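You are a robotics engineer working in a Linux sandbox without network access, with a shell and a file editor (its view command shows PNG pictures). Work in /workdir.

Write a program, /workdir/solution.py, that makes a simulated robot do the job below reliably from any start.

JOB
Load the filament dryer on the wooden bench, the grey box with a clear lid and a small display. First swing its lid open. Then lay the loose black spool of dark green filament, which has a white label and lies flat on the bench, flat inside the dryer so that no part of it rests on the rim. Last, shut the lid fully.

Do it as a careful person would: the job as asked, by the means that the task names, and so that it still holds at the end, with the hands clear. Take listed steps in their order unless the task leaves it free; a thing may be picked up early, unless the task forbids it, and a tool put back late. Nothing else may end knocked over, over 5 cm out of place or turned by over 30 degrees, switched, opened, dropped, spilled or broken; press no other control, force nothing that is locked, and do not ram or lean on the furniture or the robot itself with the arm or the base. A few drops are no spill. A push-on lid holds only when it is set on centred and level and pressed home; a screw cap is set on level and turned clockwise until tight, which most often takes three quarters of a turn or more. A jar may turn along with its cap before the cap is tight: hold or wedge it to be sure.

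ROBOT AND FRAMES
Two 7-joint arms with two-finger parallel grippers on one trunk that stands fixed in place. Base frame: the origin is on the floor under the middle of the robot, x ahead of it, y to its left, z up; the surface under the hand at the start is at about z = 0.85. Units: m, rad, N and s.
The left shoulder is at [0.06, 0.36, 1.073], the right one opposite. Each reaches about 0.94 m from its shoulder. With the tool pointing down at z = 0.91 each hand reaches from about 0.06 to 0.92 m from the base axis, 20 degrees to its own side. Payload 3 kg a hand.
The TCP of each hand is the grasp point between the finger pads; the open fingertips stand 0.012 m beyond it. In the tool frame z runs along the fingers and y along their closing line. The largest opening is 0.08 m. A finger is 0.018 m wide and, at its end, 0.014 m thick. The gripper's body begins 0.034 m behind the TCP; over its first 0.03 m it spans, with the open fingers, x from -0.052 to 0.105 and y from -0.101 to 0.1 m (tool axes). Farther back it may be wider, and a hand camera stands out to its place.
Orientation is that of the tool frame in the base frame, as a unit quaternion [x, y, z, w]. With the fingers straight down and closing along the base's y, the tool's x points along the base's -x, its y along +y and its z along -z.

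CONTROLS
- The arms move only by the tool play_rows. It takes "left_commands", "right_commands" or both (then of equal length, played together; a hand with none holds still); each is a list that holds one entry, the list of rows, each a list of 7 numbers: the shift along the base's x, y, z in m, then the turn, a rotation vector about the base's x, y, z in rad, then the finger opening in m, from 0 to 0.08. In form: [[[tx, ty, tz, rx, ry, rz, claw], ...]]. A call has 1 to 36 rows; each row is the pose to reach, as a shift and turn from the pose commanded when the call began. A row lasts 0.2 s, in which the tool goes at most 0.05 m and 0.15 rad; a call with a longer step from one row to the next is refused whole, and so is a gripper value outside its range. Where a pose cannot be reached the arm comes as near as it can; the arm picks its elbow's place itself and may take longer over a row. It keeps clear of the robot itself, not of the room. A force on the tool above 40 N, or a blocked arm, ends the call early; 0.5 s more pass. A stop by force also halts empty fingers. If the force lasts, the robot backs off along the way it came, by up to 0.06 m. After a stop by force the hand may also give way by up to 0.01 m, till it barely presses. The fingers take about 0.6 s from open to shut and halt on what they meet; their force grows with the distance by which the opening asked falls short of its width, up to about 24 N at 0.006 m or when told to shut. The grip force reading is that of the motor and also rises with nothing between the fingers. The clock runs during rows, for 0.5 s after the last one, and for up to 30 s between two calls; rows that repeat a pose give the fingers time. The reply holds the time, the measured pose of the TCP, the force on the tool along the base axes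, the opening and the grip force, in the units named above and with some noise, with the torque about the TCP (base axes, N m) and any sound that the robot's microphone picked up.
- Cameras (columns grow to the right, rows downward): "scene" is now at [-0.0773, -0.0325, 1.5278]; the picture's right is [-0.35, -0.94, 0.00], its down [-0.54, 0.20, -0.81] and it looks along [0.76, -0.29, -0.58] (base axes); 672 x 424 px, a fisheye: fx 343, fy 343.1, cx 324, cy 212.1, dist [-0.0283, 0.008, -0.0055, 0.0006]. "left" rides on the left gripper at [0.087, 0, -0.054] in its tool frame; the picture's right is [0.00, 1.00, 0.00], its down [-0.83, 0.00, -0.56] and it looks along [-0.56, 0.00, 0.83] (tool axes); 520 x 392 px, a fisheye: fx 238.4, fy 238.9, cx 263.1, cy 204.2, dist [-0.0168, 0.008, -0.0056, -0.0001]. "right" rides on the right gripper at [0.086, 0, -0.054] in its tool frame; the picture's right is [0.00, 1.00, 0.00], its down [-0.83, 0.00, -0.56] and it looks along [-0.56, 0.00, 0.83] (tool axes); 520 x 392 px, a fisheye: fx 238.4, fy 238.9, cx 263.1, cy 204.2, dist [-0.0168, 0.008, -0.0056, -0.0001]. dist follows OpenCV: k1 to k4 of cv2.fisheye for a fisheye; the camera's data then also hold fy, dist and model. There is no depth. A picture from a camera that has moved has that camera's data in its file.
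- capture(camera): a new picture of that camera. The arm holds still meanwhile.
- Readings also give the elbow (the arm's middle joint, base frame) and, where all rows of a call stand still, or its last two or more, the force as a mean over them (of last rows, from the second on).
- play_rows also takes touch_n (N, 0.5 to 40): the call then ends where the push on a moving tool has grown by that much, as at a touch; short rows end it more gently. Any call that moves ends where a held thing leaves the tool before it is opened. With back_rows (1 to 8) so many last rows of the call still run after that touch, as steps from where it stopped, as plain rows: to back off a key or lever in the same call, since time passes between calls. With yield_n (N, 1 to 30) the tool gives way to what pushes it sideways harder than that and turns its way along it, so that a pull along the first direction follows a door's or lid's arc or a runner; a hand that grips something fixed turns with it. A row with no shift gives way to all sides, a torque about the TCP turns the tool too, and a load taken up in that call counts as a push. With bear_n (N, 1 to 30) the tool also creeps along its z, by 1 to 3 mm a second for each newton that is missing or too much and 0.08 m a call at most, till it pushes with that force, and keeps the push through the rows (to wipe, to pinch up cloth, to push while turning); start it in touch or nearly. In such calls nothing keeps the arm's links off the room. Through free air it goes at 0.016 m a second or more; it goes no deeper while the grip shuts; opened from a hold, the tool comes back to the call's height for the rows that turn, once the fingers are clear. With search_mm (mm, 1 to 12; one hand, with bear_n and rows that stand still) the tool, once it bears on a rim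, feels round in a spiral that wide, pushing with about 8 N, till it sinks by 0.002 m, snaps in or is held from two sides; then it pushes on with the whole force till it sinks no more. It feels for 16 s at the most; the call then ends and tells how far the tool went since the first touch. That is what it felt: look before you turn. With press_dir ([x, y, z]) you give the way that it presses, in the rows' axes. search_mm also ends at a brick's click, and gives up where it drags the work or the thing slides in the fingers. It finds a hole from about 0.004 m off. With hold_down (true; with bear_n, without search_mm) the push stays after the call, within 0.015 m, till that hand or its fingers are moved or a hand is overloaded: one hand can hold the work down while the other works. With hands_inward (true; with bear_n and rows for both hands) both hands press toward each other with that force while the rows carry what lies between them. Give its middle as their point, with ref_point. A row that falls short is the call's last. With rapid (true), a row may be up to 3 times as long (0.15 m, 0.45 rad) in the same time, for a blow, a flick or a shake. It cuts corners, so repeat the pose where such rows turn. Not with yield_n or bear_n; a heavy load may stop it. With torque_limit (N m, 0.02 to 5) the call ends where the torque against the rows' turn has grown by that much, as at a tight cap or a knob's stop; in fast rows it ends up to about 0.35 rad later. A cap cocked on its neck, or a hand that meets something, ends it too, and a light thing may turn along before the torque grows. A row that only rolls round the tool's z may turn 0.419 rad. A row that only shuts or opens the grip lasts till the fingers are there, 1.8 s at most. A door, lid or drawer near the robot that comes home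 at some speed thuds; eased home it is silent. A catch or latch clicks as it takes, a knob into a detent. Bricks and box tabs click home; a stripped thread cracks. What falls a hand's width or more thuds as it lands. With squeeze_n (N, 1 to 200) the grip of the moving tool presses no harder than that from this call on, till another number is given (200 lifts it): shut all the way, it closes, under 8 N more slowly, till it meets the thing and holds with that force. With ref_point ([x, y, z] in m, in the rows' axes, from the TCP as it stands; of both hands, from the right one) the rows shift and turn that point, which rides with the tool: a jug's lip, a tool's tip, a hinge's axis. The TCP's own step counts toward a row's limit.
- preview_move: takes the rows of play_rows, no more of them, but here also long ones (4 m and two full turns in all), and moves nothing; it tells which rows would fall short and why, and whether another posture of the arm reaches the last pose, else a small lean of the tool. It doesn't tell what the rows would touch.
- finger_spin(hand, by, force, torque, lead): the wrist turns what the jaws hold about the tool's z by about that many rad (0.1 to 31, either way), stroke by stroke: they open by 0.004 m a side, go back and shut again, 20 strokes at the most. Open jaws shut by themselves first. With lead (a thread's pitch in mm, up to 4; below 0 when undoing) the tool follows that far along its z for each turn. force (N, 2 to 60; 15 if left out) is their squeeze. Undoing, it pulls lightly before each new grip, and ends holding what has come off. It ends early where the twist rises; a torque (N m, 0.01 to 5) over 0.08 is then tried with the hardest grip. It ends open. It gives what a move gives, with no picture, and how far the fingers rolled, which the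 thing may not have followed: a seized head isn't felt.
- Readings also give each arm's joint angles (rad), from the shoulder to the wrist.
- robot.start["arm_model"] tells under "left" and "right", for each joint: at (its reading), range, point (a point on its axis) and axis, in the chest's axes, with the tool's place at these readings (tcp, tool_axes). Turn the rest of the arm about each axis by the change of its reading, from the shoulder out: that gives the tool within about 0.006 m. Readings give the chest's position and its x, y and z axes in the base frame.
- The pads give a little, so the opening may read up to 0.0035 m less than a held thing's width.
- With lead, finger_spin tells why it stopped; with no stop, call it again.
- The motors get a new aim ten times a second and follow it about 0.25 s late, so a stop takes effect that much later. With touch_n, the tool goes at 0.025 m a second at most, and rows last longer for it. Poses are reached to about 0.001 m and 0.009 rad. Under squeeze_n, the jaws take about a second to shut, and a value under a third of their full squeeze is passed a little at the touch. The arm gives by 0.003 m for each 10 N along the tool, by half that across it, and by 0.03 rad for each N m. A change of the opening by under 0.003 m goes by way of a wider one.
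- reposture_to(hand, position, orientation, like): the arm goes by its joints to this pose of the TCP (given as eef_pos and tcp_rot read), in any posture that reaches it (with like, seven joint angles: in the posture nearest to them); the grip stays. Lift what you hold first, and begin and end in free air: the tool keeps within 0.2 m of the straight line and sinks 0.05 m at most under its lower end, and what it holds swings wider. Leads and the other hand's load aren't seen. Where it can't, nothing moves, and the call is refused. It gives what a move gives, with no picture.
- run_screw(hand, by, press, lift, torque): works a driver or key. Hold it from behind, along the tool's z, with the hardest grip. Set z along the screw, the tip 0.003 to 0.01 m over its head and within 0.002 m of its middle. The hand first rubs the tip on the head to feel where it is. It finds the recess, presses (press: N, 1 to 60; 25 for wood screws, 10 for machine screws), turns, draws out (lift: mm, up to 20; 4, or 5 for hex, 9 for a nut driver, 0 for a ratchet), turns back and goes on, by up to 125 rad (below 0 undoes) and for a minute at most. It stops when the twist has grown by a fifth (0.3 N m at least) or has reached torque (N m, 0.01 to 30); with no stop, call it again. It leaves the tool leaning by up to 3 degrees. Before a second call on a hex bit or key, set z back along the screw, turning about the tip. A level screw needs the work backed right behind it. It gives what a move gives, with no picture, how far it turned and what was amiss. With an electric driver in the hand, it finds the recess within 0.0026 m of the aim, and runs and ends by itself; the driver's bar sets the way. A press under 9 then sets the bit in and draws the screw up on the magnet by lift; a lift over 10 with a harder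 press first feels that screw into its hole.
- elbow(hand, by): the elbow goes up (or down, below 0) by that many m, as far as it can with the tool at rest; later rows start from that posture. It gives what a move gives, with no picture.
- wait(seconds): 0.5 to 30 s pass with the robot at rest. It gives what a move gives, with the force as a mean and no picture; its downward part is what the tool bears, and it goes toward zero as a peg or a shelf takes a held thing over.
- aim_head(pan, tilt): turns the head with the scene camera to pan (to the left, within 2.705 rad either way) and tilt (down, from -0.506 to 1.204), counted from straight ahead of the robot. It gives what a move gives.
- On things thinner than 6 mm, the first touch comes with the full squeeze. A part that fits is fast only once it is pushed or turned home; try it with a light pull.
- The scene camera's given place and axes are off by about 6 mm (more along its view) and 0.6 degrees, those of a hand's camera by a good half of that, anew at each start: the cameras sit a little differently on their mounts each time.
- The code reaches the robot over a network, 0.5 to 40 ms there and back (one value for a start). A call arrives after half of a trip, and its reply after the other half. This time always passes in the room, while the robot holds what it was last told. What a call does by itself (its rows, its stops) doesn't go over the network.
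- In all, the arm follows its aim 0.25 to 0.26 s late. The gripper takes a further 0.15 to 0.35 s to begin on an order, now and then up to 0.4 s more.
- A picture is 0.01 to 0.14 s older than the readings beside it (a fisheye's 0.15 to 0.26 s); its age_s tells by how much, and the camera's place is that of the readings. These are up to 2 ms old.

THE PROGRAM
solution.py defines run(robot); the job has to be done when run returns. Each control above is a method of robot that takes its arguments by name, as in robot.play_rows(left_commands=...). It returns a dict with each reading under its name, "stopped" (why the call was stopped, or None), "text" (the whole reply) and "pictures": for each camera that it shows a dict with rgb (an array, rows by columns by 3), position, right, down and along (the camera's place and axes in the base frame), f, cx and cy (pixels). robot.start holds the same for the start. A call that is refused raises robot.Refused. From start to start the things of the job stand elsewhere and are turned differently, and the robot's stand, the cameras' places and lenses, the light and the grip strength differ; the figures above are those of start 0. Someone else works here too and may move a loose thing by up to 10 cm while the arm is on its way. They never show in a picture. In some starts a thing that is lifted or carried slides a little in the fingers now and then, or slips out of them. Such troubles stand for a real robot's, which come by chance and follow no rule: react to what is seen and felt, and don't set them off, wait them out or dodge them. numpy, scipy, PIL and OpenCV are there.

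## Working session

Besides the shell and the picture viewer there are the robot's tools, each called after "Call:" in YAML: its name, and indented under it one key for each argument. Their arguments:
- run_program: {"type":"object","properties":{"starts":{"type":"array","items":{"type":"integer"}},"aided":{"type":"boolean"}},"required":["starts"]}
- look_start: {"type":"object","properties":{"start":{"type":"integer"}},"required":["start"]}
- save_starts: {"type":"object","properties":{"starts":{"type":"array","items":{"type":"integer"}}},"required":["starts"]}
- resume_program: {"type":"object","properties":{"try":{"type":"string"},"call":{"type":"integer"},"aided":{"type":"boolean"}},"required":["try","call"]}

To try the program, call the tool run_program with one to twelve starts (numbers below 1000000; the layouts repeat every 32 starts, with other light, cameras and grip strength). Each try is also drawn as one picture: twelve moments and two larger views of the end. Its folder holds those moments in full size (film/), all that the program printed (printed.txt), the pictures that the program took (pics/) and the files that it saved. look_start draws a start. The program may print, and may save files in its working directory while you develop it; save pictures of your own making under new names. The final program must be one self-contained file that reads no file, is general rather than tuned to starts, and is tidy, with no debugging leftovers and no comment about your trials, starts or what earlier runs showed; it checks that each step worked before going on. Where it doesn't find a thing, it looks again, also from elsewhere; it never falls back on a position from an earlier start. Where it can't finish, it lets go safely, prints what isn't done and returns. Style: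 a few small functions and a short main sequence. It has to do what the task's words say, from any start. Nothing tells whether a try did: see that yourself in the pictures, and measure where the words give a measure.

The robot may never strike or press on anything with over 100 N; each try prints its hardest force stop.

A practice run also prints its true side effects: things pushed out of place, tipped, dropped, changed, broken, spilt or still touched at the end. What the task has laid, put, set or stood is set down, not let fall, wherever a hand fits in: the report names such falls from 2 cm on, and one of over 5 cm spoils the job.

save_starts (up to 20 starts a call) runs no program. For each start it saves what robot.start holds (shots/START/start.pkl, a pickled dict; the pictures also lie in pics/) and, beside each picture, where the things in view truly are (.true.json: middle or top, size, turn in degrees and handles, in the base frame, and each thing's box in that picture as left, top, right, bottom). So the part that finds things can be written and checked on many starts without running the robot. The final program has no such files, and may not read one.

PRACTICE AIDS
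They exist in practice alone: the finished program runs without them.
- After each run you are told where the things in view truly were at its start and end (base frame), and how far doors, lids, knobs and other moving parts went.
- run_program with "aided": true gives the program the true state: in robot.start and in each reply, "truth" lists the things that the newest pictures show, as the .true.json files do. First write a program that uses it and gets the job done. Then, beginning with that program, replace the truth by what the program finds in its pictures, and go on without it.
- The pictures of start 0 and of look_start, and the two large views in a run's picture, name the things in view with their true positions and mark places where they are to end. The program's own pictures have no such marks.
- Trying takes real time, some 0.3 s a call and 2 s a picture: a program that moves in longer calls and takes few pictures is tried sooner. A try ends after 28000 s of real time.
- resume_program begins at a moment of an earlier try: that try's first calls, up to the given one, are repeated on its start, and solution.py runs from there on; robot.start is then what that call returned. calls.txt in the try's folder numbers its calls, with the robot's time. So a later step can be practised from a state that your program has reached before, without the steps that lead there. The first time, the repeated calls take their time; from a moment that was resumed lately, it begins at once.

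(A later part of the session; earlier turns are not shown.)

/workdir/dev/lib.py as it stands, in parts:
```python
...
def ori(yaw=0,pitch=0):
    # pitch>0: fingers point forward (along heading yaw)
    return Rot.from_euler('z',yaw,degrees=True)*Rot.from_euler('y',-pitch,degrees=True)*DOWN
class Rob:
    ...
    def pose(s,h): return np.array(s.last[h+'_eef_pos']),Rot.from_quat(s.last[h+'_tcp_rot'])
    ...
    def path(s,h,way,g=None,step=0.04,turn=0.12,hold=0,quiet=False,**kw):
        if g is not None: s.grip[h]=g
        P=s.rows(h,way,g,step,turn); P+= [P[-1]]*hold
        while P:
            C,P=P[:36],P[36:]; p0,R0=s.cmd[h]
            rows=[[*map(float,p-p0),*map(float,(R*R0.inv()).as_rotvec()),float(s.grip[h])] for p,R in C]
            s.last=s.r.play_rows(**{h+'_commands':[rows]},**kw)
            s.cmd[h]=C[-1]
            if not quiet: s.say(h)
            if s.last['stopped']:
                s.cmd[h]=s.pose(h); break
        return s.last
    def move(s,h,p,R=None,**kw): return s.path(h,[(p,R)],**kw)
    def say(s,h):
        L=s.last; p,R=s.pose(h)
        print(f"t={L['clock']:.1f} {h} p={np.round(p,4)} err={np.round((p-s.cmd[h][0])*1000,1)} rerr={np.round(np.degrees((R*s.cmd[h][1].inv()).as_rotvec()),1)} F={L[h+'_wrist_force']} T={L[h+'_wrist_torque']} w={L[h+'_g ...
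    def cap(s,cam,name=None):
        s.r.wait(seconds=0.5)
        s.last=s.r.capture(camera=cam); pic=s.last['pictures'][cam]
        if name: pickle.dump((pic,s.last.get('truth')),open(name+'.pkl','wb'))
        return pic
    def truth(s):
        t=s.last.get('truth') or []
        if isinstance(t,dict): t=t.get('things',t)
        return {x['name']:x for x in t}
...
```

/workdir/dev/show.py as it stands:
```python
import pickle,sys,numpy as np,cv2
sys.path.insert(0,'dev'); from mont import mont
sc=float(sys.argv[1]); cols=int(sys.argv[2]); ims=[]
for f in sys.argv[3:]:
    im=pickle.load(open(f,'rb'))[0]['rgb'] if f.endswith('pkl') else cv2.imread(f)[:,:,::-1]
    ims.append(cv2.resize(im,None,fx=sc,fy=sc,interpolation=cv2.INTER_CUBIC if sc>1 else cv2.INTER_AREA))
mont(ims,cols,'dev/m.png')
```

View /workdir/dev/m.png

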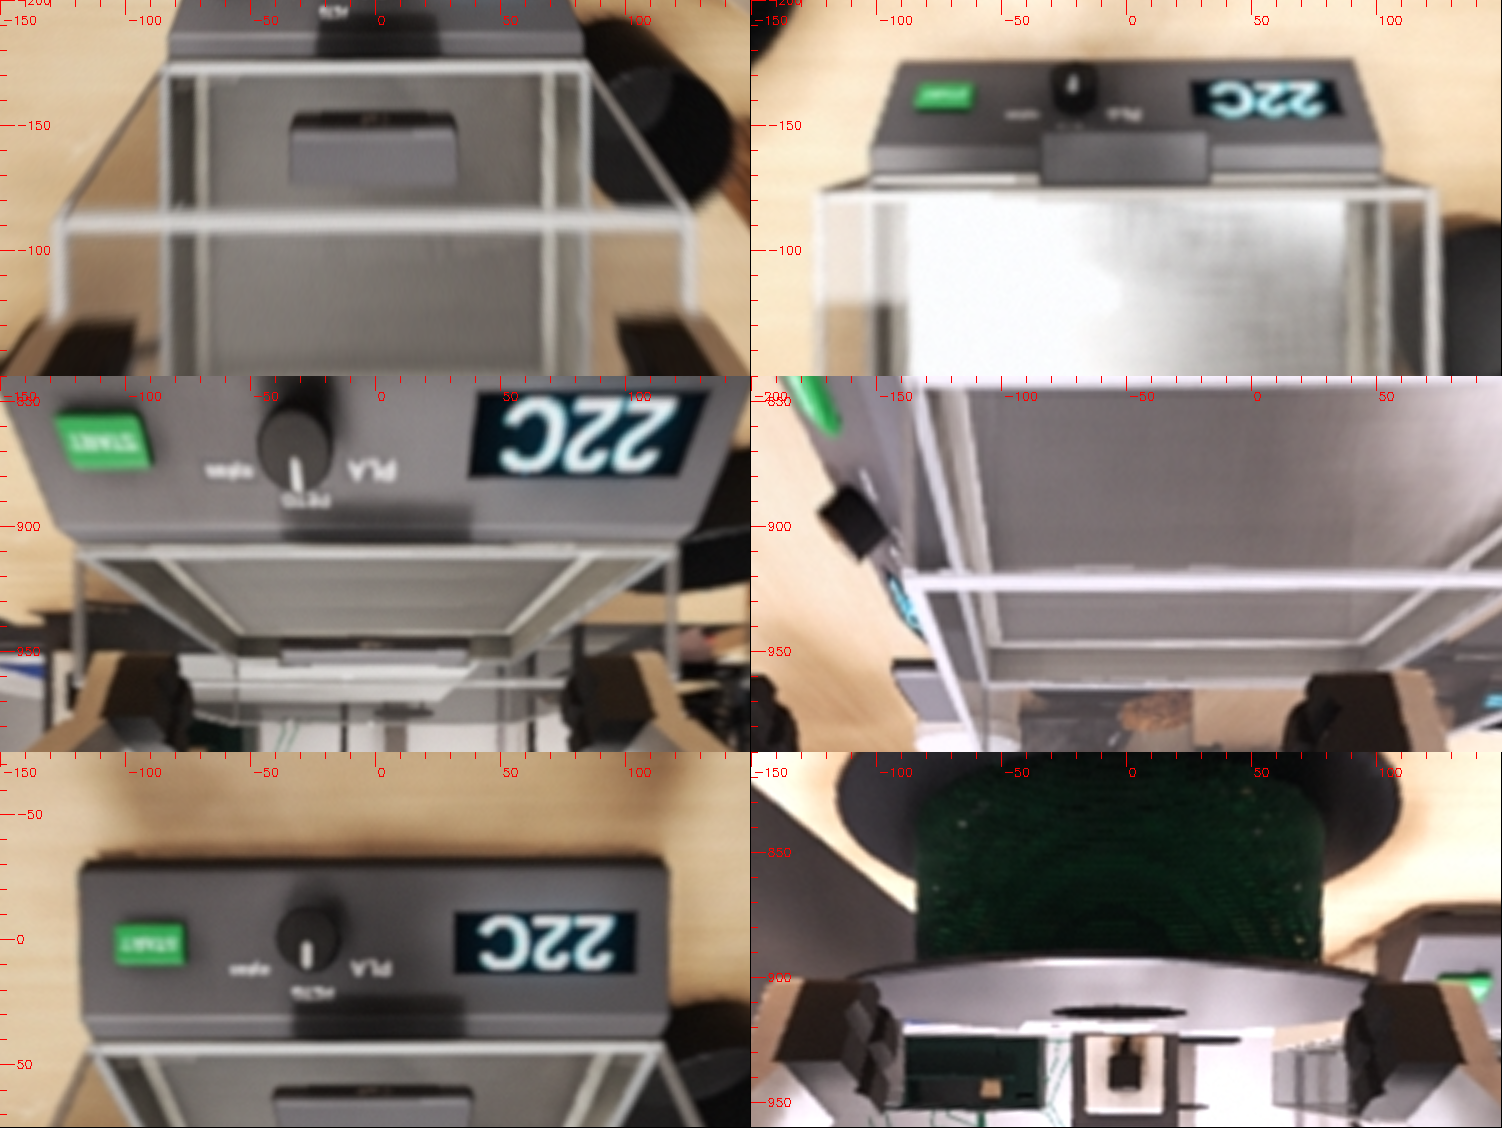

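```bash
cd /workdir; python3 - <<'E'
s=open('dev/lib.py').read()
s=s.replace("""            if s.last['stopped']:
                s.cmd[h]=s.pose(h); break""","""            if s.last['stopped'] or 'out of reach' in s.last['text']:
                s.cmd[h]=s.pose(h); break""")
s=s.replace("""[l for l in L['text'].split('\\n') if ':' not in l[:25] or 'sound' in l.lower()])""","""[l for l in L['text'].split('\\n') if (':' not in l[:25] or 'sound' in l.lower()) and 'joints allow' not in l] or '')""")
open('dev/lib.py','w').write(s)
E
cat > dev/e2.py <<'E'
def run(robot):
    r=Rob(robot)
    T=r.truth(); H=np.array(T['dryer lid']['pivot'])
    def lid(th,p=(-0.269,0,0.029)): return H+Rot.from_euler('y',th,degrees=True).apply(p)
    def arc(a,b,**kw):
        r.path('left',[(lid(t),None) for t in np.linspace(a,b,int(abs(b-a)/4)+2)[1:]],hold=3,**kw)
        r.cap('scene'); print('   asked',b,'lid now',r.truth()['dryer lid']['now'])
    r.move('left',lid(0)+[-0.05,0,0.1],ori(0,60),g=0.0)
    r.move('left',lid(0)+[-0.04,0,-0.006])
    r.move('left',lid(0)+[0,0,-0.006],step=0.01,touch_n=5); r.cap('left','a')
    arc(0,3);arc(3,20);arc(20,10);arc(10,45);arc(45,35);arc(35,65);arc(65,55);arc(55,75);arc(75,70);arc(70,85);arc(85,80);arc(80,95);arc(95,90);arc(90,102);arc(102,95)
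    r.cap('left','b')
    r.move('left',lid(95)+[-0.15,0,0.0],ori(0,0),g=0.08);r.cap('left','c')
    r.move('left',H+[-0.2,0,0.17],ori(0,-10));r.cap('left','d')
E
cat dev/lib.py dev/e2.py > solution.py
```

```text
(no output)
```

Call:
run_program:
  starts: [0]
  aided: true

```text
start 0: the program ran to its end; ended at 59 s after 58 calls; force stops 0; side effects: none; picture: runs/004_start0/film.png
truly, at the start (base frame, m): dryer lid middle [0.665, 0.14, 0.952], turned to -0.0 degrees (shut 0.0, open 105.0); part-used green spool middle [0.421, -0.135, 0.883], turned 75.0 degrees; filament dryer top [0.67, 0.14, 0.89], turned -90.0 degrees; lid middle [0.52, 0.43, 0.918], turned -90.0 degrees
truly, at the end (base frame, m): dryer lid middle [0.868, 0.14, 1.029], turned to 105.0 degrees (shut 0.0, open 105.0); part-used green spool middle [0.421, -0.135, 0.883], turned 75.0 degrees; filament dryer top [0.671, 0.14, 0.89], turned -90.0 degrees; heat dial middle [0.508, 0.115, 0.896], turned to 0.0 degrees (shut -60.0, open 60.0); filament dryer middle [0.643, 0.14, 0.881], turned -90.0 degrees; start key middle [0.513, 0.05, 0.891], slid to -0.0 (shut 0.0, open 0.003); bead dish middle [0.625, 0.325, 0.871], turned -90.0 degrees; lid middle [0.52, 0.43, 0.918], turned -90.0 degrees; beaker of drying beads middle [0.69, 0.43, 0.898], turned -90.0 degrees; filament dryer cord middle [0.809, -0.061, 0.86]; gift tin middle [0.52, 0.43, 0.88], turned -90.0 degrees; filament dryer plug middle [0.838, -0.13, 0.935], turned -90.0 degrees
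truly, parts that move: dryer lid turns from 0 (shut) to 105 (open) degrees: -0 at the start, -0 to 105 on the way, 105 at the end; heat dial turns from -60 (shut) to 60 (open) degrees: -0 at the start, -0 to -0 on the way, 0 at the end; start key slides from 0 (shut) to 3 (open) mm: -0 at the start, -0 to -0 on the way, -0 at the end; bench scale tare button slides from 0 (shut) to 2 (open) mm: -0 at the start, -0 to -0 on the way, -0 at the end
20 lid now 19.7
t=13.8 left p=[0.5374 0.1394 0.9868] err=[ 1.3 -0.6 -1.5] rerr=[0.1 0.1 0.1] F=[-0.6, 0.3, -1.5] T=[-0.01, -0.01, -0.04] w=0.0 gf=15.3 stop=None 
   asked 10 lid now 9.8
t=17.9 left p=[0.6262 0.1393 1.1227] err=[-0.1 -0.7 -1. ] rerr=[0.  0.1 0.2] F=[-0.4, -0.1, -0.3] T=[-0.01, 0.01, 0.03] w=0.0 gf=16.2 stop=None 
   asked 45 lid now 44.8
t=20.7 left p=[0.5929 0.139  1.0903] err=[ 0.6 -1.  -0.7] rerr=[-0.   0.1  0. ] F=[-0.4, -0.5, -1.5] T=[0.02, 0.03, -0.01] w=0.0 gf=15.1 stop=None 
   asked 35 lid now 34.6
t=24.5 left p=[0.7095 0.1393 1.1686] err=[ 0.9 -0.7 -0.5] rerr=[0.1 0.3 0.2] F=[-0.9, 0.0, 0.7] T=[0.0, -0.01, -0.04] w=0.0 gf=15.1 stop=None 
   asked 65 lid now 65.8
t=27.3 left p=[0.6667 0.1398 1.1493] err=[ 1.2 -0.2 -0.7] rerr=[0.1 0.3 0.2] F=[-0.5, 0.2, 0.0] T=[0.03, -0.03, 0.0] w=0.0 gf=15.0 stop=None 
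   asked 55 lid now 65.8
t=30.7 left p=[0.7561 0.1395 1.1791] err=[ 1.7 -0.5 -1.2] rerr=[0.1 0.3 0.2] F=[-0.2, 0.5, -0.3] T=[0.03, -0.01, 0.0] w=0.0 gf=15.5 stop=None 
   asked 75 lid now 76.0
t=33.3 left p=[0.7319 0.1404 1.1745] err=[ 0.7  0.4 -1.2] rerr=[0.1 0.3 0.2] F=[-0.1, 0.5, 0.0] T=[-0.03, 0.01, 0.0] w=0.0 gf=15.1 stop=None 
   asked 70 lid now 76.0
t=36.3 left p=[0.8029 0.1401 1.1815] err=[ 1.5  0.1 -2. ] rerr=[0.  0.3 0.2] F=[0.2, 0.1, 0.1] T=[0.02, -0.01, 0.02] w=0.0 gf=15.5 stop=None 
   asked 85 lid now 105.0
t=38.9 left p=[0.779  0.1399 1.1814] err=[ 1.2 -0.1 -1.5] rerr=[0.  0.3 0.2] F=[0.7, -0.4, 0.0] T=[0.02, 0.02, 0.01] w=0.0 gf=15.3 stop=None 
   asked 80 lid now 105.0
t=41.9 left p=[0.8499 0.1407 1.177 ] err=[ 1.6  0.7 -1.4] rerr=[0.1 0.3 0.2] F=[-0.3, 0.6, 0.6] T=[0.0, 0.0, -0.01] w=0.0 gf=15.0 stop=None 
   asked 95 lid now 105.0
t=44.5 left p=[0.8258 0.1396 1.181 ] err=[ 0.8 -0.4 -1. ] rerr=[0.  0.3 0.2] F=[-0.6, 0.3, -0.6] T=[0.03, 0.0, 0.02] w=0.0 gf=14.8 stop=None 
   asked 90 lid now 105.0
t=47.5 left p=[0.8807 0.1394 1.1689] err=[ 0.4 -0.6 -1.2] rerr=[0.  0.3 0.2] F=[0.0, -0.3, 0.4] T=[0.01, 0.01, 0.01] w=0.0 gf=15.2 stop=None 
   asked 102 lid now 105.0
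t=50.1 left p=[0.8498 0.1395 1.1769] err=[ 1.5 -0.5 -1.5] rerr=[0.1 0.3 0.2] F=[0.3, 0.2, 0.5] T=[-0.02, -0.01, 0.0] w=0.0 gf=14.8 stop=None 
   asked 95 lid now 105.0
t=54.8 left p=[0.699  0.1393 1.1778] err=[ 0.7 -0.7 -0.6] rerr=[ 0.3 -0.1 -0.2] F=[0.0, 0.3, 0.4] T=[0.0, 0.04, 0.0] w=0.0798 gf=0.1 stop=None 
t=57.6 left p=[0.5985 0.1398 1.0818] err=[ 2.5 -0.2 -1.2] rerr=[ 0.2  0.3 -0.1] F=[-0.7, -0.4, -0.1] T=[0.02, -0.01, 0.0] w=0.0798 gf=0.0 stop=None
```

```bash
cd /workdir; head -8 runs/004_start0/printed.txt; python3 dev/show.py 1.4 2 runs/004_start0/{a,b,c,d}.pkl; ls runs/004_start0/film
```

```text
t=2.5 left p=[0.4776 0.1414 1.041 ] err=[ 0.6  1.4 -1. ] rerr=[ 0.  -0.3  0.2] F=[0.8, -0.3, -0.1] T=[-0.04, 0.02, -0.03] w=0.0 gf=15.2 stop=None 
t=3.7 left p=[0.4859 0.1436 0.9459] err=[-1.1  3.6  9.9] rerr=[ 0.2 -0.   0.4] F=[0.4, 0.0, -0.6] T=[0.02, 0.01, 0.0] w=0.0 gf=15.1 stop=None ['left hand out of reach, approached as far as the arm can: row 3 (row 3: joint 6 at its end (1 is at the shoulder); short by 0.009 m and 0.0 rad)']
t=5.4 left p=[0.5083 0.141  0.94  ] err=[-18.7   1.    4. ] rerr=[0.1 0.2 0.2] F=[0.2, 0.1, 0.2] T=[-0.01, 0.01, -0.01] w=0.0 gf=15.3 stop=None ['left hand out of reach, approached as far as the arm can: row 4 (row 4: joint 6 at its end (1 is at the shoulder); short by 0.009 m and 0.017 rad)']
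t=7.8 left p=[0.5303 0.1398 0.9553] err=[ 1.4 -0.2 -0.7] rerr=[ 0.  0. -0.] F=[-0.7, 0.3, -2.3] T=[0.02, -0.06, -0.02] w=0.0 gf=15.1 stop=None 
   asked 3 lid now 3.1
t=11.0 left p=[0.5555 0.1395 1.0312] err=[ 2.4 -0.5 -1.1] rerr=[-0.   0.1  0. ] F=[-0.7, 0.3, -0.5] T=[0.0, 0.0, 0.01] w=0.0 gf=15.7 stop=None 
   asked 20 lid now 19.7
t=13.8 left p=[0.5374 0.1394 0.9868] err=[ 1.3 -0.6 -1.5] rerr=[0.1 0.1 0.1] F=[-0.6, 0.3, -1.5] T=[-0.01, -0.01, -0.04] w=0.0 gf=15.3 stop=None 
00_0s.png
01_9s.png
02_12s.png
03_19s.png
04_26s.png
05_28s.png
06_34s.png
07_37s.png
08_43s.png
09_49s.png
10_51s.png
11_59s.png
```

View /workdir/dev/m.png

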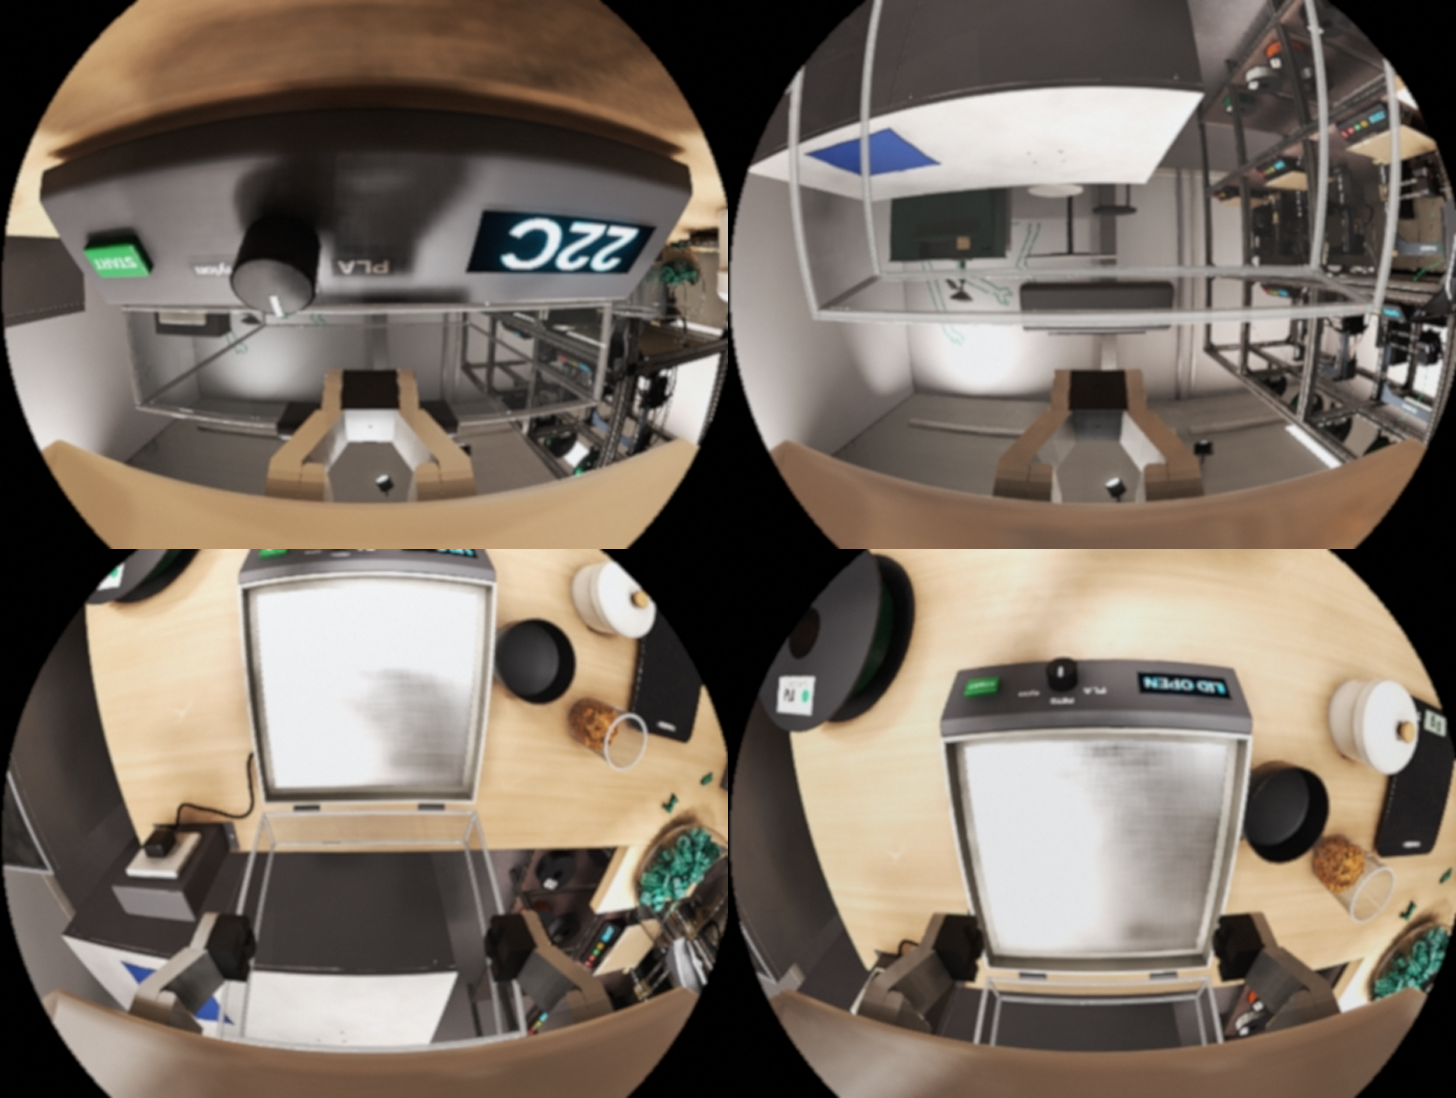

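View /workdir/runs/004_start0/film.png

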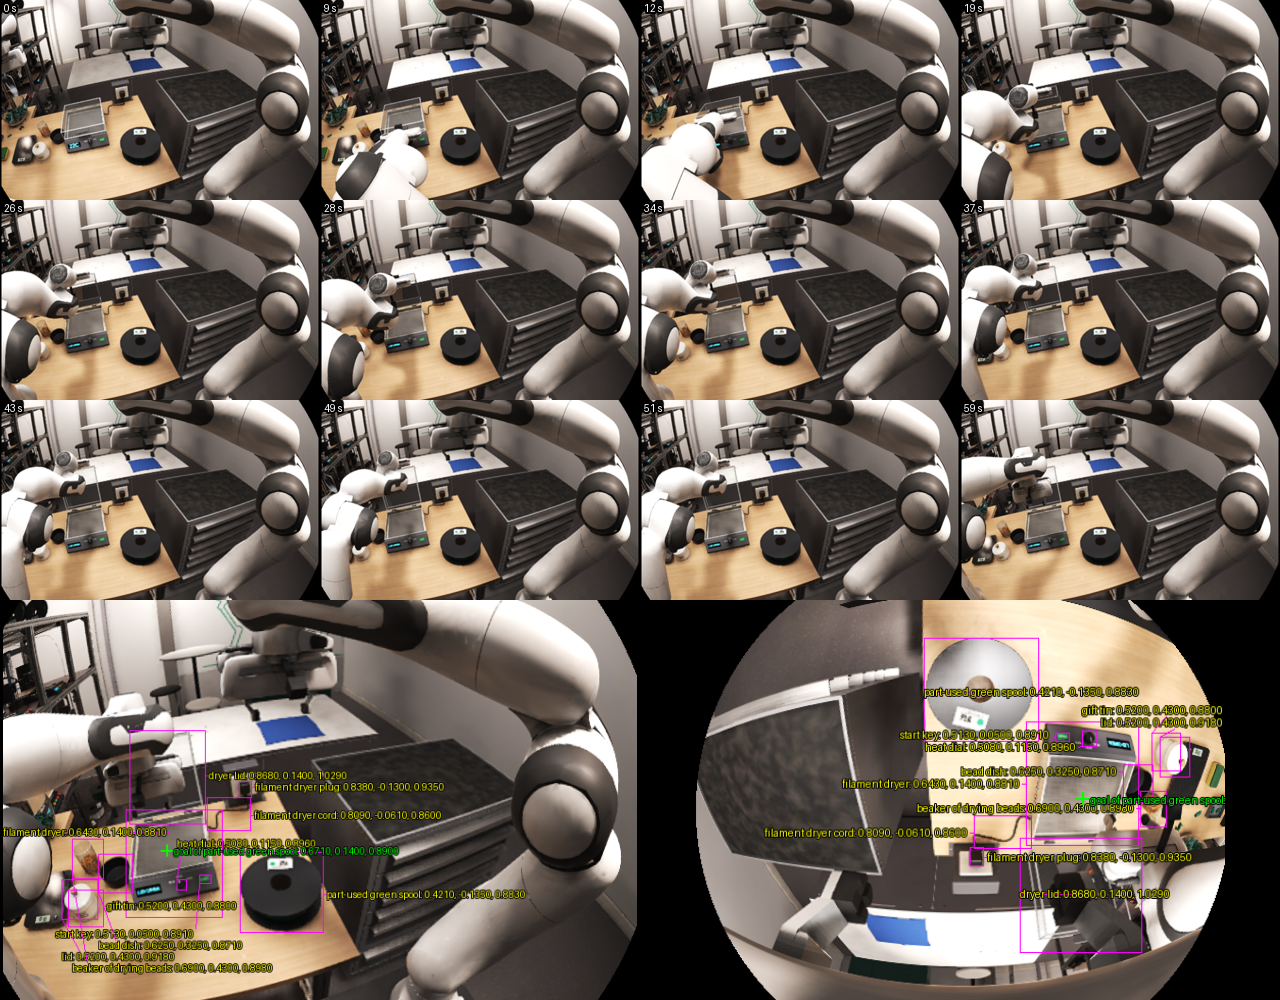

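```bash
cd /workdir; cat > dev/e3.py <<'E'
def run(robot):
    r=Rob(robot); h='right'
    def spool(name=None):
        r.cap('scene'); t=r.truth()['part-used green spool']; print('   spool',t['centre'],t['tilt'],t['yaw'])
        if name: r.cap(h,name)
        return np.array(t['centre'])+[0,0,0.033]
    S=np.array(r.truth()['part-used green spool']['centre'])+[0,0,0.033]
    r.move(h,S+[0,0,0.06],ori(0,0),g=0.0)
    r.move(h,S+[0.003,0.003,-0.012],touch_n=6,hold=2)
    for g in (0.012,0.018,0.022,0.026,0.030,0.04,0.08): r.move(h,r.cmd[h][0],g=g,hold=4)
    spool('a')
    r.move(h,S+[0.003,0.003,0.02],step=0.01,hold=4); spool('b')
    r.move(h,S+[0.003,0.1,0.02],step=0.03,hold=4); spool()
    r.move(h,S+[0.003,0.003,0.02],step=0.03,hold=4); spool()
    r.move(h,S+[0.003,0.003,-0.015],touch_n=4,hold=2)
    r.move(h,r.cmd[h][0],g=0.0,hold=4)
    r.move(h,S+[0,0,0.05]); S=spool()
    G=S+[0,0.063,0]
    r.move(h,G+[0,0,0.03],g=0.08,hold=3); r.cap(h,'c')
    r.move(h,G+[0,0,-0.006],touch_n=6,hold=2)
    r.move(h,r.cmd[h][0],g=0.0,hold=5); spool()
    r.move(h,G+[0,0,0.025],step=0.01,hold=4); spool('d')
    r.move(h,G+[0,0.1,0.025],step=0.03,hold=4); spool()
    r.move(h,G+[0,0,0.025],step=0.03,hold=4); spool()
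    r.move(h,G+[0,0,-0.008],touch_n=4,hold=2)
    r.move(h,r.cmd[h][0],g=0.08,hold=5)
    r.move(h,G+[0,0,0.05]); spool()
E
cat dev/lib.py dev/e3.py > solution.py
```

```text
(no output)
```

Call:
run_program:
  starts: [0]
  aided: true

```text
start 0: the program ran to its end; ended at 91 s after 52 calls; force stops 0; side effects: none; picture: runs/005_start0/film.png
truly, at the start (base frame, m): dryer lid middle [0.665, 0.14, 0.952], turned to -0.0 degrees (shut 0.0, open 105.0); part-used green spool middle [0.421, -0.135, 0.883], turned 75.0 degrees; filament dryer top [0.67, 0.14, 0.89], turned -90.0 degrees; lid middle [0.52, 0.43, 0.918], turned -90.0 degrees
truly, at the end (base frame, m): dryer lid middle [0.666, 0.14, 0.952], turned to -0.0 degrees (shut 0.0, open 105.0); part-used green spool middle [0.425, -0.131, 0.883], turned 74.0 degrees; filament dryer top [0.67, 0.14, 0.89], turned -90.0 degrees; start key middle [0.512, 0.05, 0.891], slid to -0.0 (shut 0.0, open 0.003); heat dial middle [0.507, 0.115, 0.896], turned to -0.0 degrees (shut -60.0, open 60.0); filament dryer middle [0.642, 0.14, 0.881], turned -90.0 degrees; filament dryer cord middle [0.808, -0.061, 0.86]; filament dryer plug middle [0.838, -0.13, 0.935], turned -90.0 degrees; lid middle [0.52, 0.43, 0.918], turned -90.0 degrees
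truly, parts that move: dryer lid turns from 0 (shut) to 105 (open) degrees: -0 at the start, -0 to -0 on the way, -0 at the end; start key slides from 0 (shut) to 3 (open) mm: -0 at the start, -0 to -0 on the way, -0 at the end; heat dial turns from -60 (shut) to 60 (open) degrees: -0 at the start, -0 to -0 on the way, -0 at the end
 tool got"]
t=65.5 right p=[ 0.4247 -0.1313  0.909 ] err=[-0.1  0.2 -1.8] rerr=[0. 0. 0.] F=[-0.1, -1.0, 0.0] T=[0.02, -0.01, 0.03] w=0.0 gf=18.5 stop=None 
t=66.4 right p=[ 0.421  -0.1353  0.9656] err=[ 0.  -0.3 -0.4] rerr=[-0.  -0.1 -0. ] F=[-0.2, 0.1, 0.0] T=[0.0, 0.02, 0.01] w=0.0 gf=18.6 stop=None 
   spool [0.424, -0.131, 0.883] 0 74.0
t=69.0 right p=[ 0.4225 -0.0683  0.9449] err=[-1.5 -0.3 -1.1] rerr=[-0.  -0.3  0.2] F=[0.7, 0.8, 0.8] T=[0.03, -0.01, 0.0] w=0.0795 gf=0.0 stop=None 
t=71.8 right p=[ 0.4221 -0.068   0.9284] err=[-1.9  0.  18.4] rerr=[-0.1 -0.2  0.1] F=[0.5, 0.0, 0.4] T=[-0.01, 0.03, -0.02] w=0.0795 gf=0.0 stop=stopped in row 1 (right hand): the force on the tool changed by as much as was asked; the commanded pose now lies on the row's line, as far along as the tool got ["stopped in row 1 (right hand): the force on the tool changed by as much as was asked; the commanded pose now lies on the row's line, as far along as the tool got"]
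t=74.3 right p=[ 0.4222 -0.0681  0.9284] err=[ 0.1 -0.1  0. ] rerr=[0. 0. 0.] F=[0.1, 0.1, -0.2] T=[0.0, 0.02, 0.01] w=0.0 gf=17.2 stop=None 
   spool [0.425, -0.131, 0.883] 0 74.0
t=77.1 right p=[ 0.4245 -0.0681  0.9412] err=[ 0.5 -0.1  0.2] rerr=[0. 0. 0.] F=[0.2, -0.4, 0.1] T=[0.0, -0.03, 0.01] w=0.0 gf=16.6 stop=None 
   spool [0.425, -0.131, 0.883] 0 74.0
t=81.4 right p=[0.4263 0.0317 0.9409] err=[ 2.3 -0.3 -0.1] rerr=[0. 0. 0.] F=[0.2, 0.7, 0.2] T=[0.02, 0.02, 0.04] w=0.0 gf=16.9 stop=None 
   spool [0.425, -0.131, 0.883] 0 74.0
t=84.6 right p=[ 0.4253 -0.0682  0.9416] err=[ 1.3 -0.2  0.6] rerr=[0. 0. 0.] F=[0.4, 0.2, -0.9] T=[-0.01, -0.01, 0.0] w=0.0 gf=17.0 stop=None 
   spool [0.425, -0.131, 0.883] 0 74.0
t=87.1 right p=[ 0.4242 -0.0675  0.9283] err=[ 0.2  0.5 20.3] rerr=[0. 0. 0.] F=[-0.1, 1.1, 1.0] T=[0.02, -0.01, -0.02] w=0.0 gf=16.2 stop=stopped in row 1 (right hand): the force on the tool changed by as much as was asked; the commanded pose now lies on the row's line, as far along as the tool got ["stopped in row 1 (right hand): the force on the tool changed by as much as was asked; the commanded pose now lies on the row's line, as far along as the tool got"]
t=89.7 right p=[ 0.4247 -0.0682  0.9281] err=[ 0.5 -0.7 -0.2] rerr=[-0.  -0.1  0.1] F=[-0.3, 0.5, -0.2] T=[0.0, 0.0, 0.01] w=0.0803 gf=0.2 stop=None 
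t=90.4 right p=[ 0.4251 -0.068   0.9653] err=[ 1.1  0.  -0.7] rerr=[ 0.1 -0.1  0.1] F=[0.2, -0.1, -0.2] T=[0.01, 0.01, 0.01] w=0.0803 gf=0.0 stop=None 
   spool [0.425, -0.131, 0.883] 0 74.0
```

```bash
cd /workdir; d=$(ls -d runs/* | tail -1); cut -c1-260 $d/printed.txt | sed 's/err=.*F=/F=/'; python3 dev/show.py 1.2 2 $d/{a,b,c,d}.pkl; cat $d/calls.txt | head -5
```

```text
t=2.3 right p=[ 0.4201 -0.1339  0.9759] F=[0.3, 0.0, -0.7] T=[0.0, 0.0, -0.05] w=0.0 gf=17.2 stop=None 
t=6.2 right p=[ 0.4229 -0.1314  0.9042] F=[-0.1, 0.1, -0.2] T=[0.02, -0.02, 0.03] w=0.0 gf=18.0 stop=None 
t=7.9 right p=[ 0.4231 -0.1311  0.9054] F=[-1.5, -2.6, 3.3] T=[0.08, -0.04, 0.0] w=0.0116 gf=0.1 stop=None 
t=14.6 right p=[ 0.4227 -0.1311  0.9062] F=[-3.1, 0.4, 3.1] T=[-0.03, -0.02, 0.03] w=0.0138 gf=0.1 stop=None 
t=21.0 right p=[ 0.4227 -0.1311  0.9062] F=[-0.7, -0.8, 3.1] T=[-0.02, -0.01, -0.02] w=0.0138 gf=0.0 stop=None 
t=27.3 right p=[ 0.4227 -0.1311  0.9063] F=[-1.8, -0.3, 2.7] T=[0.0, 0.03, 0.02] w=0.0139 gf=0.1 stop=None 
t=33.6 right p=[ 0.4227 -0.1311  0.9063] F=[-1.0, 0.6, 4.3] T=[0.02, 0.05, -0.03] w=0.014 gf=0.0 stop=None 
t=40.0 right p=[ 0.4227 -0.1311  0.9064] F=[-1.7, 0.7, 2.0] T=[-0.01, -0.01, 0.03] w=0.014 gf=0.0 stop=None 
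t=46.3 right p=[ 0.4227 -0.1311  0.9064] F=[-0.8, -0.2, 2.7] T=[-0.01, 0.0, 0.01] w=0.0141 gf=0.0 stop=None 
   spool [0.423, -0.131, 0.883] 0 75.0
t=50.6 right p=[ 0.4248 -0.1322  0.9341] F=[-0.9, 0.7, -7.4] T=[0.0, 0.01, 0.01] w=0.0238 gf=0.1 stop=None 
   spool [0.424, -0.133, 0.906] 0 74.0
t=57.6 right p=[ 0.42   -0.0382  0.9377] F=[-17.0, -15.3, 6.3] T=[-0.17, -0.14, -0.29] w=0.0239 gf=0.0 stop=None 
   spool [0.42, -0.039, 0.909] 1 73.0
t=60.8 right p=[ 0.4252 -0.1321  0.9338] F=[-0.2, -0.6, -7.9] T=[0.0, 0.02, 0.02] w=0.024 gf=0.1 stop=None 
   spool [0.425, -0.132, 0.906] 1 74.0
t=63.8 right p=[ 0.4248 -0.1315  0.9108] F=[-0.3, -0.3, 2.1] T=[-0.07, 0.05, 0.01] w=0.024 gf=0.1 stop=stopped in row 1 (right hand): the force on the tool changed by as much as was asked; the commanded pose now lies on 
t=65.5 right p=[ 0.4247 -0.1313  0.909 ] F=[-0.1, -1.0, 0.0] T=[0.02, -0.01, 0.03] w=0.0 gf=18.5 stop=None 
t=66.4 right p=[ 0.421  -0.1353  0.9656] F=[-0.2, 0.1, 0.0] T=[0.0, 0.02, 0.01] w=0.0 gf=18.6 stop=None 
   spool [0.424, -0.131, 0.883] 0 74.0
t=69.0 right p=[ 0.4225 -0.0683  0.9449] F=[0.7, 0.8, 0.8] T=[0.03, -0.01, 0.0] w=0.0795 gf=0.0 stop=None 
t=71.8 right p=[ 0.4221 -0.068   0.9284] F=[0.5, 0.0, 0.4] T=[-0.01, 0.03, -0.02] w=0.0795 gf=0.0 stop=stopped in row 1 (right hand): the force on the tool changed by as much as was asked; the commanded pose now lies 
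t=74.3 right p=[ 0.4222 -0.0681  0.9284] F=[0.1, 0.1, -0.2] T=[0.0, 0.02, 0.01] w=0.0 gf=17.2 stop=None 
   spool [0.425, -0.131, 0.883] 0 74.0
t=77.1 right p=[ 0.4245 -0.0681  0.9412] F=[0.2, -0.4, 0.1] T=[0.0, -0.03, 0.01] w=0.0 gf=16.6 stop=None 
   spool [0.425, -0.131, 0.883] 0 74.0
t=81.4 right p=[0.4263 0.0317 0.9409] F=[0.2, 0.7, 0.2] T=[0.02, 0.02, 0.04] w=0.0 gf=16.9 stop=None 
   spool [0.425, -0.131, 0.883] 0 74.0
t=84.6 right p=[ 0.4253 -0.0682  0.9416] F=[0.4, 0.2, -0.9] T=[-0.01, -0.01, 0.0] w=0.0 gf=17.0 stop=None 
   spool [0.425, -0.131, 0.883] 0 74.0
t=87.1 right p=[ 0.4242 -0.0675  0.9283] F=[-0.1, 1.1, 1.0] T=[0.02, -0.01, -0.02] w=0.0 gf=16.2 stop=stopped in row 1 (right hand): the force on the tool changed by as much as was asked; the commanded pose now lies on the 
t=89.7 right p=[ 0.4247 -0.0682  0.9281] F=[-0.3, 0.5, -0.2] T=[0.0, 0.0, 0.01] w=0.0803 gf=0.2 stop=None 
t=90.4 right p=[ 0.4251 -0.068   0.9653] F=[0.2, -0.1, -0.2] T=[0.01, 0.01, 0.01] w=0.0803 gf=0.0 stop=None 
   spool [0.425, -0.131, 0.883] 0 74.0
1 2.3 s play_rows
2 6.2 s play_rows
3 7.9 s play_rows
4 14.6 s play_rows
5 21.0 s play_rows
```

View /workdir/dev/m.png

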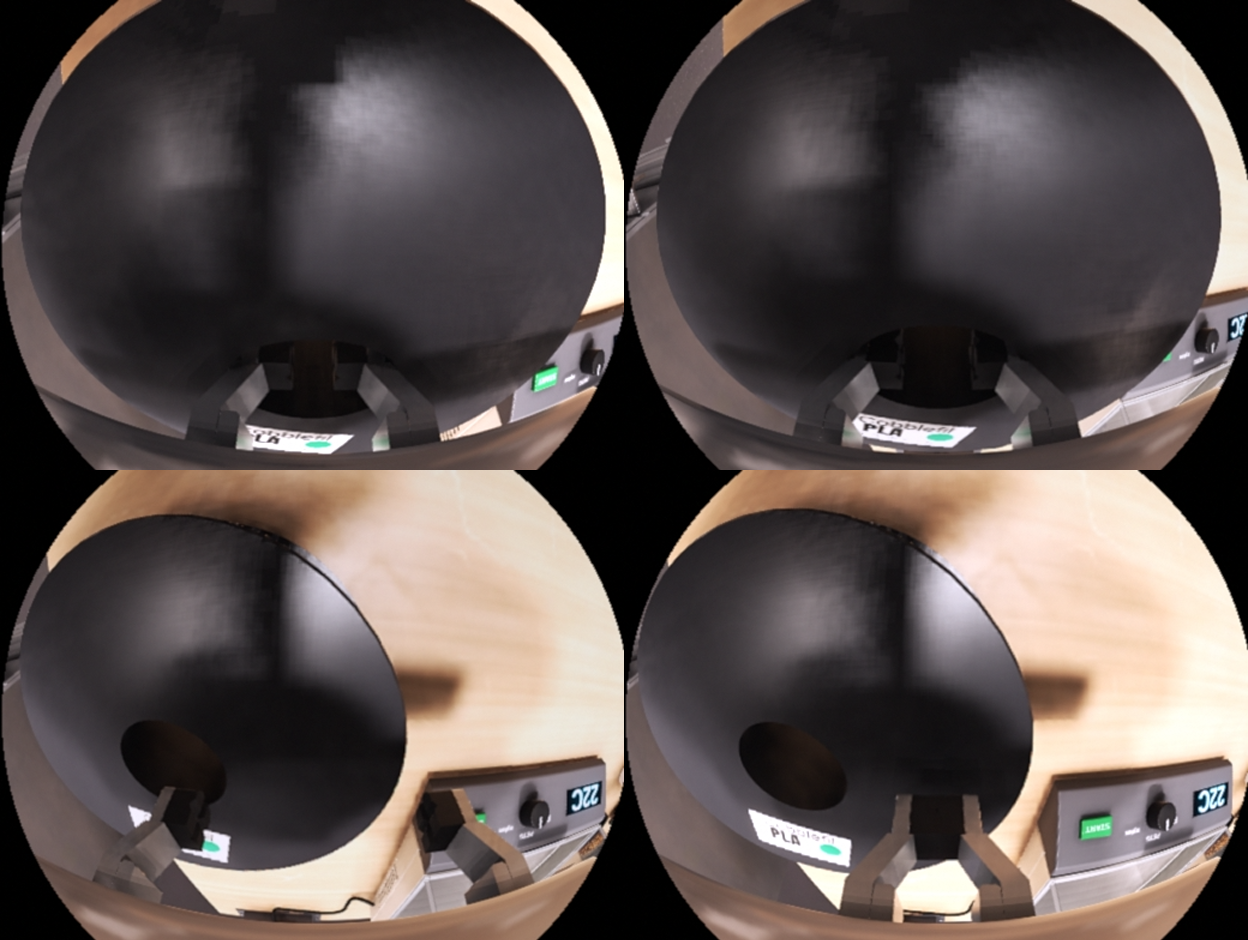

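```bash
cd /workdir; cat > dev/e4.py <<'E'
import numpy as np, pickle
from scipy.spatial.transform import Rotation as Rot
def turn(axis,deg): return Rot.from_euler(axis,deg,degrees=True)
def tool(yaw=0,pitch=0,roll=0): return turn('z',yaw)*turn('y',180-pitch)*turn('z',roll)
class Arm:
    def __init__(s,robot,side):
        s.robot,s.side=robot,side; s.read(robot.start); s.opening=0.08
    def read(s,r):
        s.reply=r; s.pos=np.array(r[s.side+'_eef_pos']); s.rot=Rot.from_quat(r[s.side+'_tcp_rot']); s.width=r[s.side+'_grip_width']; s.force=np.array(r[s.side+'_wrist_force'])
    def play(s,rows,tag='',**kw):
        s.read(s.robot.play_rows(**{s.side+'_commands':[rows]},**kw)); L=s.reply
        ex=[l[:150] for l in L['text'].split('\n') if (':' not in l[:25] or 'sound' in l.lower() or 'hear' in l.lower()) and 'joints allow' not in l and 'stopped in' not in l]
        print(f"{L['clock']:5.1f} {s.side[0]} {tag:8s} p={np.round(s.pos,3)} F={s.force} w={s.width} el={np.round(L[s.side+'_elbow'],2)} q={np.round(L[s.side+'_joint angles'],1)} {(L['stopped'] or '')[:60]}",ex or '')
    def follow(s,way,step=0.04,tag='',**kw):
        P=[]; p,R,w=s.pos,s.rot,s.opening
        for q,Q,v in way:
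            rv=(Q*R.inv()).as_rotvec(); n=max(1,int(np.ceil(max(np.linalg.norm(q-p)/step,np.linalg.norm(rv)/0.12))))
            P+=[(p+(q-p)*k/n,Rot.from_rotvec(rv*k/n)*R,v) for k in range(1,n+1)]; p,R=q,Q
        p0,R0=s.pos,s.rot
        while P:
            C,P=P[:36],P[36:]
            s.play([[*map(float,p-p0),*map(float,(R*R0.inv()).as_rotvec()),float(w)] for p,R,w in C],tag,**kw)
            p0,R0,s.opening=C[-1]
            if s.reply['stopped']: return False
        return True
    def go(s,p,R=None,w=None,**kw): return s.follow([(np.array(p,float),s.rot if R is None else R,s.opening if w is None else w)],**kw)
    def grip(s,w,n=2,**kw): s.opening=w; s.play([[0,0,0,0,0,0,w]]*n,'grip',**kw)
def truth(robot,cam='scene'):
    return {t['name']:t for t in robot.capture(camera=cam)['truth']}
HINGE=np.array([0.126,0,0.023]); REST=70
def lid_point(D,th,p): return D+HINGE+turn('y',th).apply(p)
def fork(D,th,drop=0):
    pitch=48-13*th/REST; phi=np.radians(90-pitch-th); w=0.026+0.03*max(0,phi)/0.75
    along=np.array([np.cos(phi),0,-np.sin(phi)]); up=np.array([np.sin(phi),0,np.cos(phi)])
    tip=np.array([-0.275,0.012,0.041])+0.015*(along if phi>0 else np.array([1,0,0]))
    return lid_point(D,th,tip-0.012*along+(w/2-drop)*up),tool(0,pitch,90),w
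def back(pose,d): return pose[0]-pose[1].apply([0,0,d]),pose[1],pose[2]
def by_tab(a,D,t0,t1):
    g=fork(D,t0,0.009)
    a.follow([back(g,0.09)],tag='pre'); a.follow([back(g,0.03)]); a.follow([g],touch_n=3,tag='in')
    way=[fork(D,t) for t in np.linspace(t0,t1,25)]
    a.follow(way[:12],tag='arc'); a.follow(way[12:22],tag='arc'); a.follow(way[22:],step=0.004,tag='arc')
    g=fork(D,t1,0.009); a.follow([g,back(g,0.03),back(g,0.09)],step=0.015,tag='out')
def wall(D,th,w): return lid_point(D,th,[-0.215,0.1215,0.008]),tool(0,72),w
def by_wall(a,D,t0,t1):
    g=wall(D,t0,0.04)
    a.follow([back(g,0.08)],tag='pre'); a.follow([back(g,0.03)]); a.follow([g],touch_n=3,tag='in')
    a.grip(0,3,squeeze_n=4)
    way=[wall(D,t,0) for t in np.linspace(t0,t1,15)]
    a.follow(way[:8],tag='arc');a.follow(way[8:],tag='arc'); a.grip(0.04,squeeze_n=200); a.follow([back(wall(D,t1,0.04),0.08)],tag='out')
def run(robot):
    L,R=Arm(robot,'left'),Arm(robot,'right')
    robot.aim_head(pan=0,tilt=0.65)
    R.go([0.35,-0.5,1.3],tool())
    def state():
        T=truth(robot); s=T.get('part-used green spool',{}); print('   lid',T['dryer lid']['now'],'dryer',T['filament dryer']['top'],'spool',s.get('centre'),s.get('tilt')); return np.array(T['filament dryer']['top']),T['dryer lid']['now'],np.array(s.get('centre',[0,0,0]))+[0,0,0.033]
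    D,th,S=state()
    by_tab(L,D,0,REST); D,th,S=state()
    L.go(D+[-0.12,0.1,0.3],tool(0,50))
    by_wall(L,D,th,103.5); L.go(D+[-0.15,0.1,0.3],tool(0,0),0.0); D,th,S=state()
    if np.linalg.norm(S[:2]-[0.06,0.36])<0.78:
        L.go(S+[0,0,0.11],tool(),0.0,tag='over'); D,th,S=state()
        L.go(S+[0,0,0.025]); L.go(S+[0,0,-0.004],touch_n=5); L.grip(0.04); L.go(S+[0,0,0.085],step=0.015,tag='lift'); state()
        L.go([D[0],D[1],L.pos[2]],step=0.03,tag='carry'); state(); L.go(D+[0,0,0.055],touch_n=5,tag='down'); L.grip(0); L.go(D+[0,0,0.2]); 
    L.go(D+[-0.12,0.1,0.25],tool(0,50)); D,th,S=state()
    by_wall(L,D,th,REST); L.go(D+[-0.12,0.1,0.3],tool(0,50)); D,th,S=state()
    L.go(D+[-0.1,0.05,0.38],tool(0,35,90))
    by_tab(L,D,th,0); L.go(D+[-0.2,0.05,0.3],tool()); state()
E
cp dev/e4.py solution.py
```

```text
(no output)
```

Call:
run_program:
  starts: [0]
  aided: true

```text
start 0: the program crashed; ended at 22 s after 11 calls; force stops 0; side effects: none; picture: runs/006_start0/film.png
truly, at the start (base frame, m): dryer lid middle [0.665, 0.14, 0.952], turned to -0.0 degrees (shut 0.0, open 105.0); part-used green spool middle [0.421, -0.135, 0.883], turned 75.0 degrees; filament dryer top [0.67, 0.14, 0.89], turned -90.0 degrees; lid middle [0.52, 0.43, 0.918], turned -90.0 degrees
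truly, at the end (base frame, m): dryer lid middle [0.789, 0.14, 1.049], turned to 70.5 degrees (shut 0.0, open 105.0); part-used green spool middle [0.421, -0.135, 0.883], turned 75.0 degrees; filament dryer top [0.67, 0.14, 0.89], turned -90.0 degrees; filament dryer middle [0.642, 0.14, 0.881], turned -90.0 degrees; heat dial middle [0.507, 0.115, 0.896], turned to 0.0 degrees (shut -60.0, open 60.0); start key middle [0.512, 0.05, 0.891], slid to -0.0 (shut 0.0, open 0.003); bead dish middle [0.625, 0.325, 0.871], turned -90.0 degrees
truly, parts that move: dryer lid turns from 0 (shut) to 105 (open) degrees: -0 at the start, -0 to 70.5 on the way, 70.5 at the end; heat dial turns from -60 (shut) to 60 (open) degrees: -0 at the start, -0 to -0 on the way, 0 at the end; start key slides from 0 (shut) to 3 (open) mm: -0 at the start, -0 to -0 on the way, -0 at the end; bench scale tare button slides from 0 (shut) to 2 (open) mm: -0 at the start, -0 to -0 on the way, -0 at the end
  3.6 r          p=[ 0.349 -0.5    1.3  ] F=[ 0.1  0.2 -0.3] w=0.08 el=[-0.09 -0.39  1.36] q=[ 0.1 -0.7 -0.3  2.1 -0.2  1.7 -0.2]  
   lid -0.0 dryer [0.67, 0.14, 0.89] spool [0.421, -0.135, 0.883] 0
  7.9 l pre      p=[0.47  0.152 1.027] F=[ 0.6  0.4 -0.5] w=0.0551 el=[-0.02  0.26  1.37] q=[-0.4 -0.5  0.8  2.8 -1.2 -0.1  0.1]  
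  9.7 l          p=[0.512 0.151 0.985] F=[ 0.  -0.3  0. ] w=0.0551 el=[0.03 0.14 1.31] q=[-1.1 -0.8  1.4  2.6 -1.1 -0.4  0.2]  
 11.5 l in       p=[0.538 0.152 0.965] F=[-1.2  0.4  0.8] w=0.0551 el=[0.06 0.12 1.3 ] q=[-1.2 -0.8  1.5  2.6 -1.  -0.5  0.1]  
 14.4 l arc      p=[0.598 0.152 1.103] F=[-0.3  0.3 -1.5] w=0.0367 el=[0.08 0.32 1.4 ] q=[-0.3 -0.2  0.6  2.4 -0.6  0.2 -0.7]  
 17.0 l arc      p=[0.71  0.152 1.178] F=[0.1 1.1 0.1] w=0.0255 el=[0.17 0.34 1.38] q=[-0.2  0.1  0.6  1.9 -0.5  0.6 -0.9]  
 20.0 l arc      p=[0.75  0.152 1.189] F=[ 0.1 -1.2  0.6] w=0.0254 el=[0.21 0.34 1.36] q=[-0.2  0.2  0.6  1.7 -0.5  0.7 -1. ]  
 22.1 l out      p=[0.691 0.152 1.258] F=[ 0.1  0.4 -0.6] w=0.0254 el=[0.14 0.33 1.39] q=[-0.2  0.   0.6  1.8 -0.3  0.8 -1.1]  
Traceback (most recent call last):
  File "solution.py", line 58, in run
    by_tab(L,D,0,REST); D,th,S=state()
                               ~~~~~^^
  File "solution.py", line 56, in state
    T=truth(robot); s=T.get('part-used green spool',{}); print('   lid',T['dryer lid']['now'],'dryer',T['filament dryer']['top'],'spool',s.get('centre'),s.get('tilt')); return np.array(T['filament dryer']['top']),T['dryer lid']['now'],np.array(s.get('centre',[0,0,0]))+[0,0,0.033]
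                                                                                                      ~~~~~~~~~~~~~~~~~~~^^^^^^^
KeyError: 'top'
```

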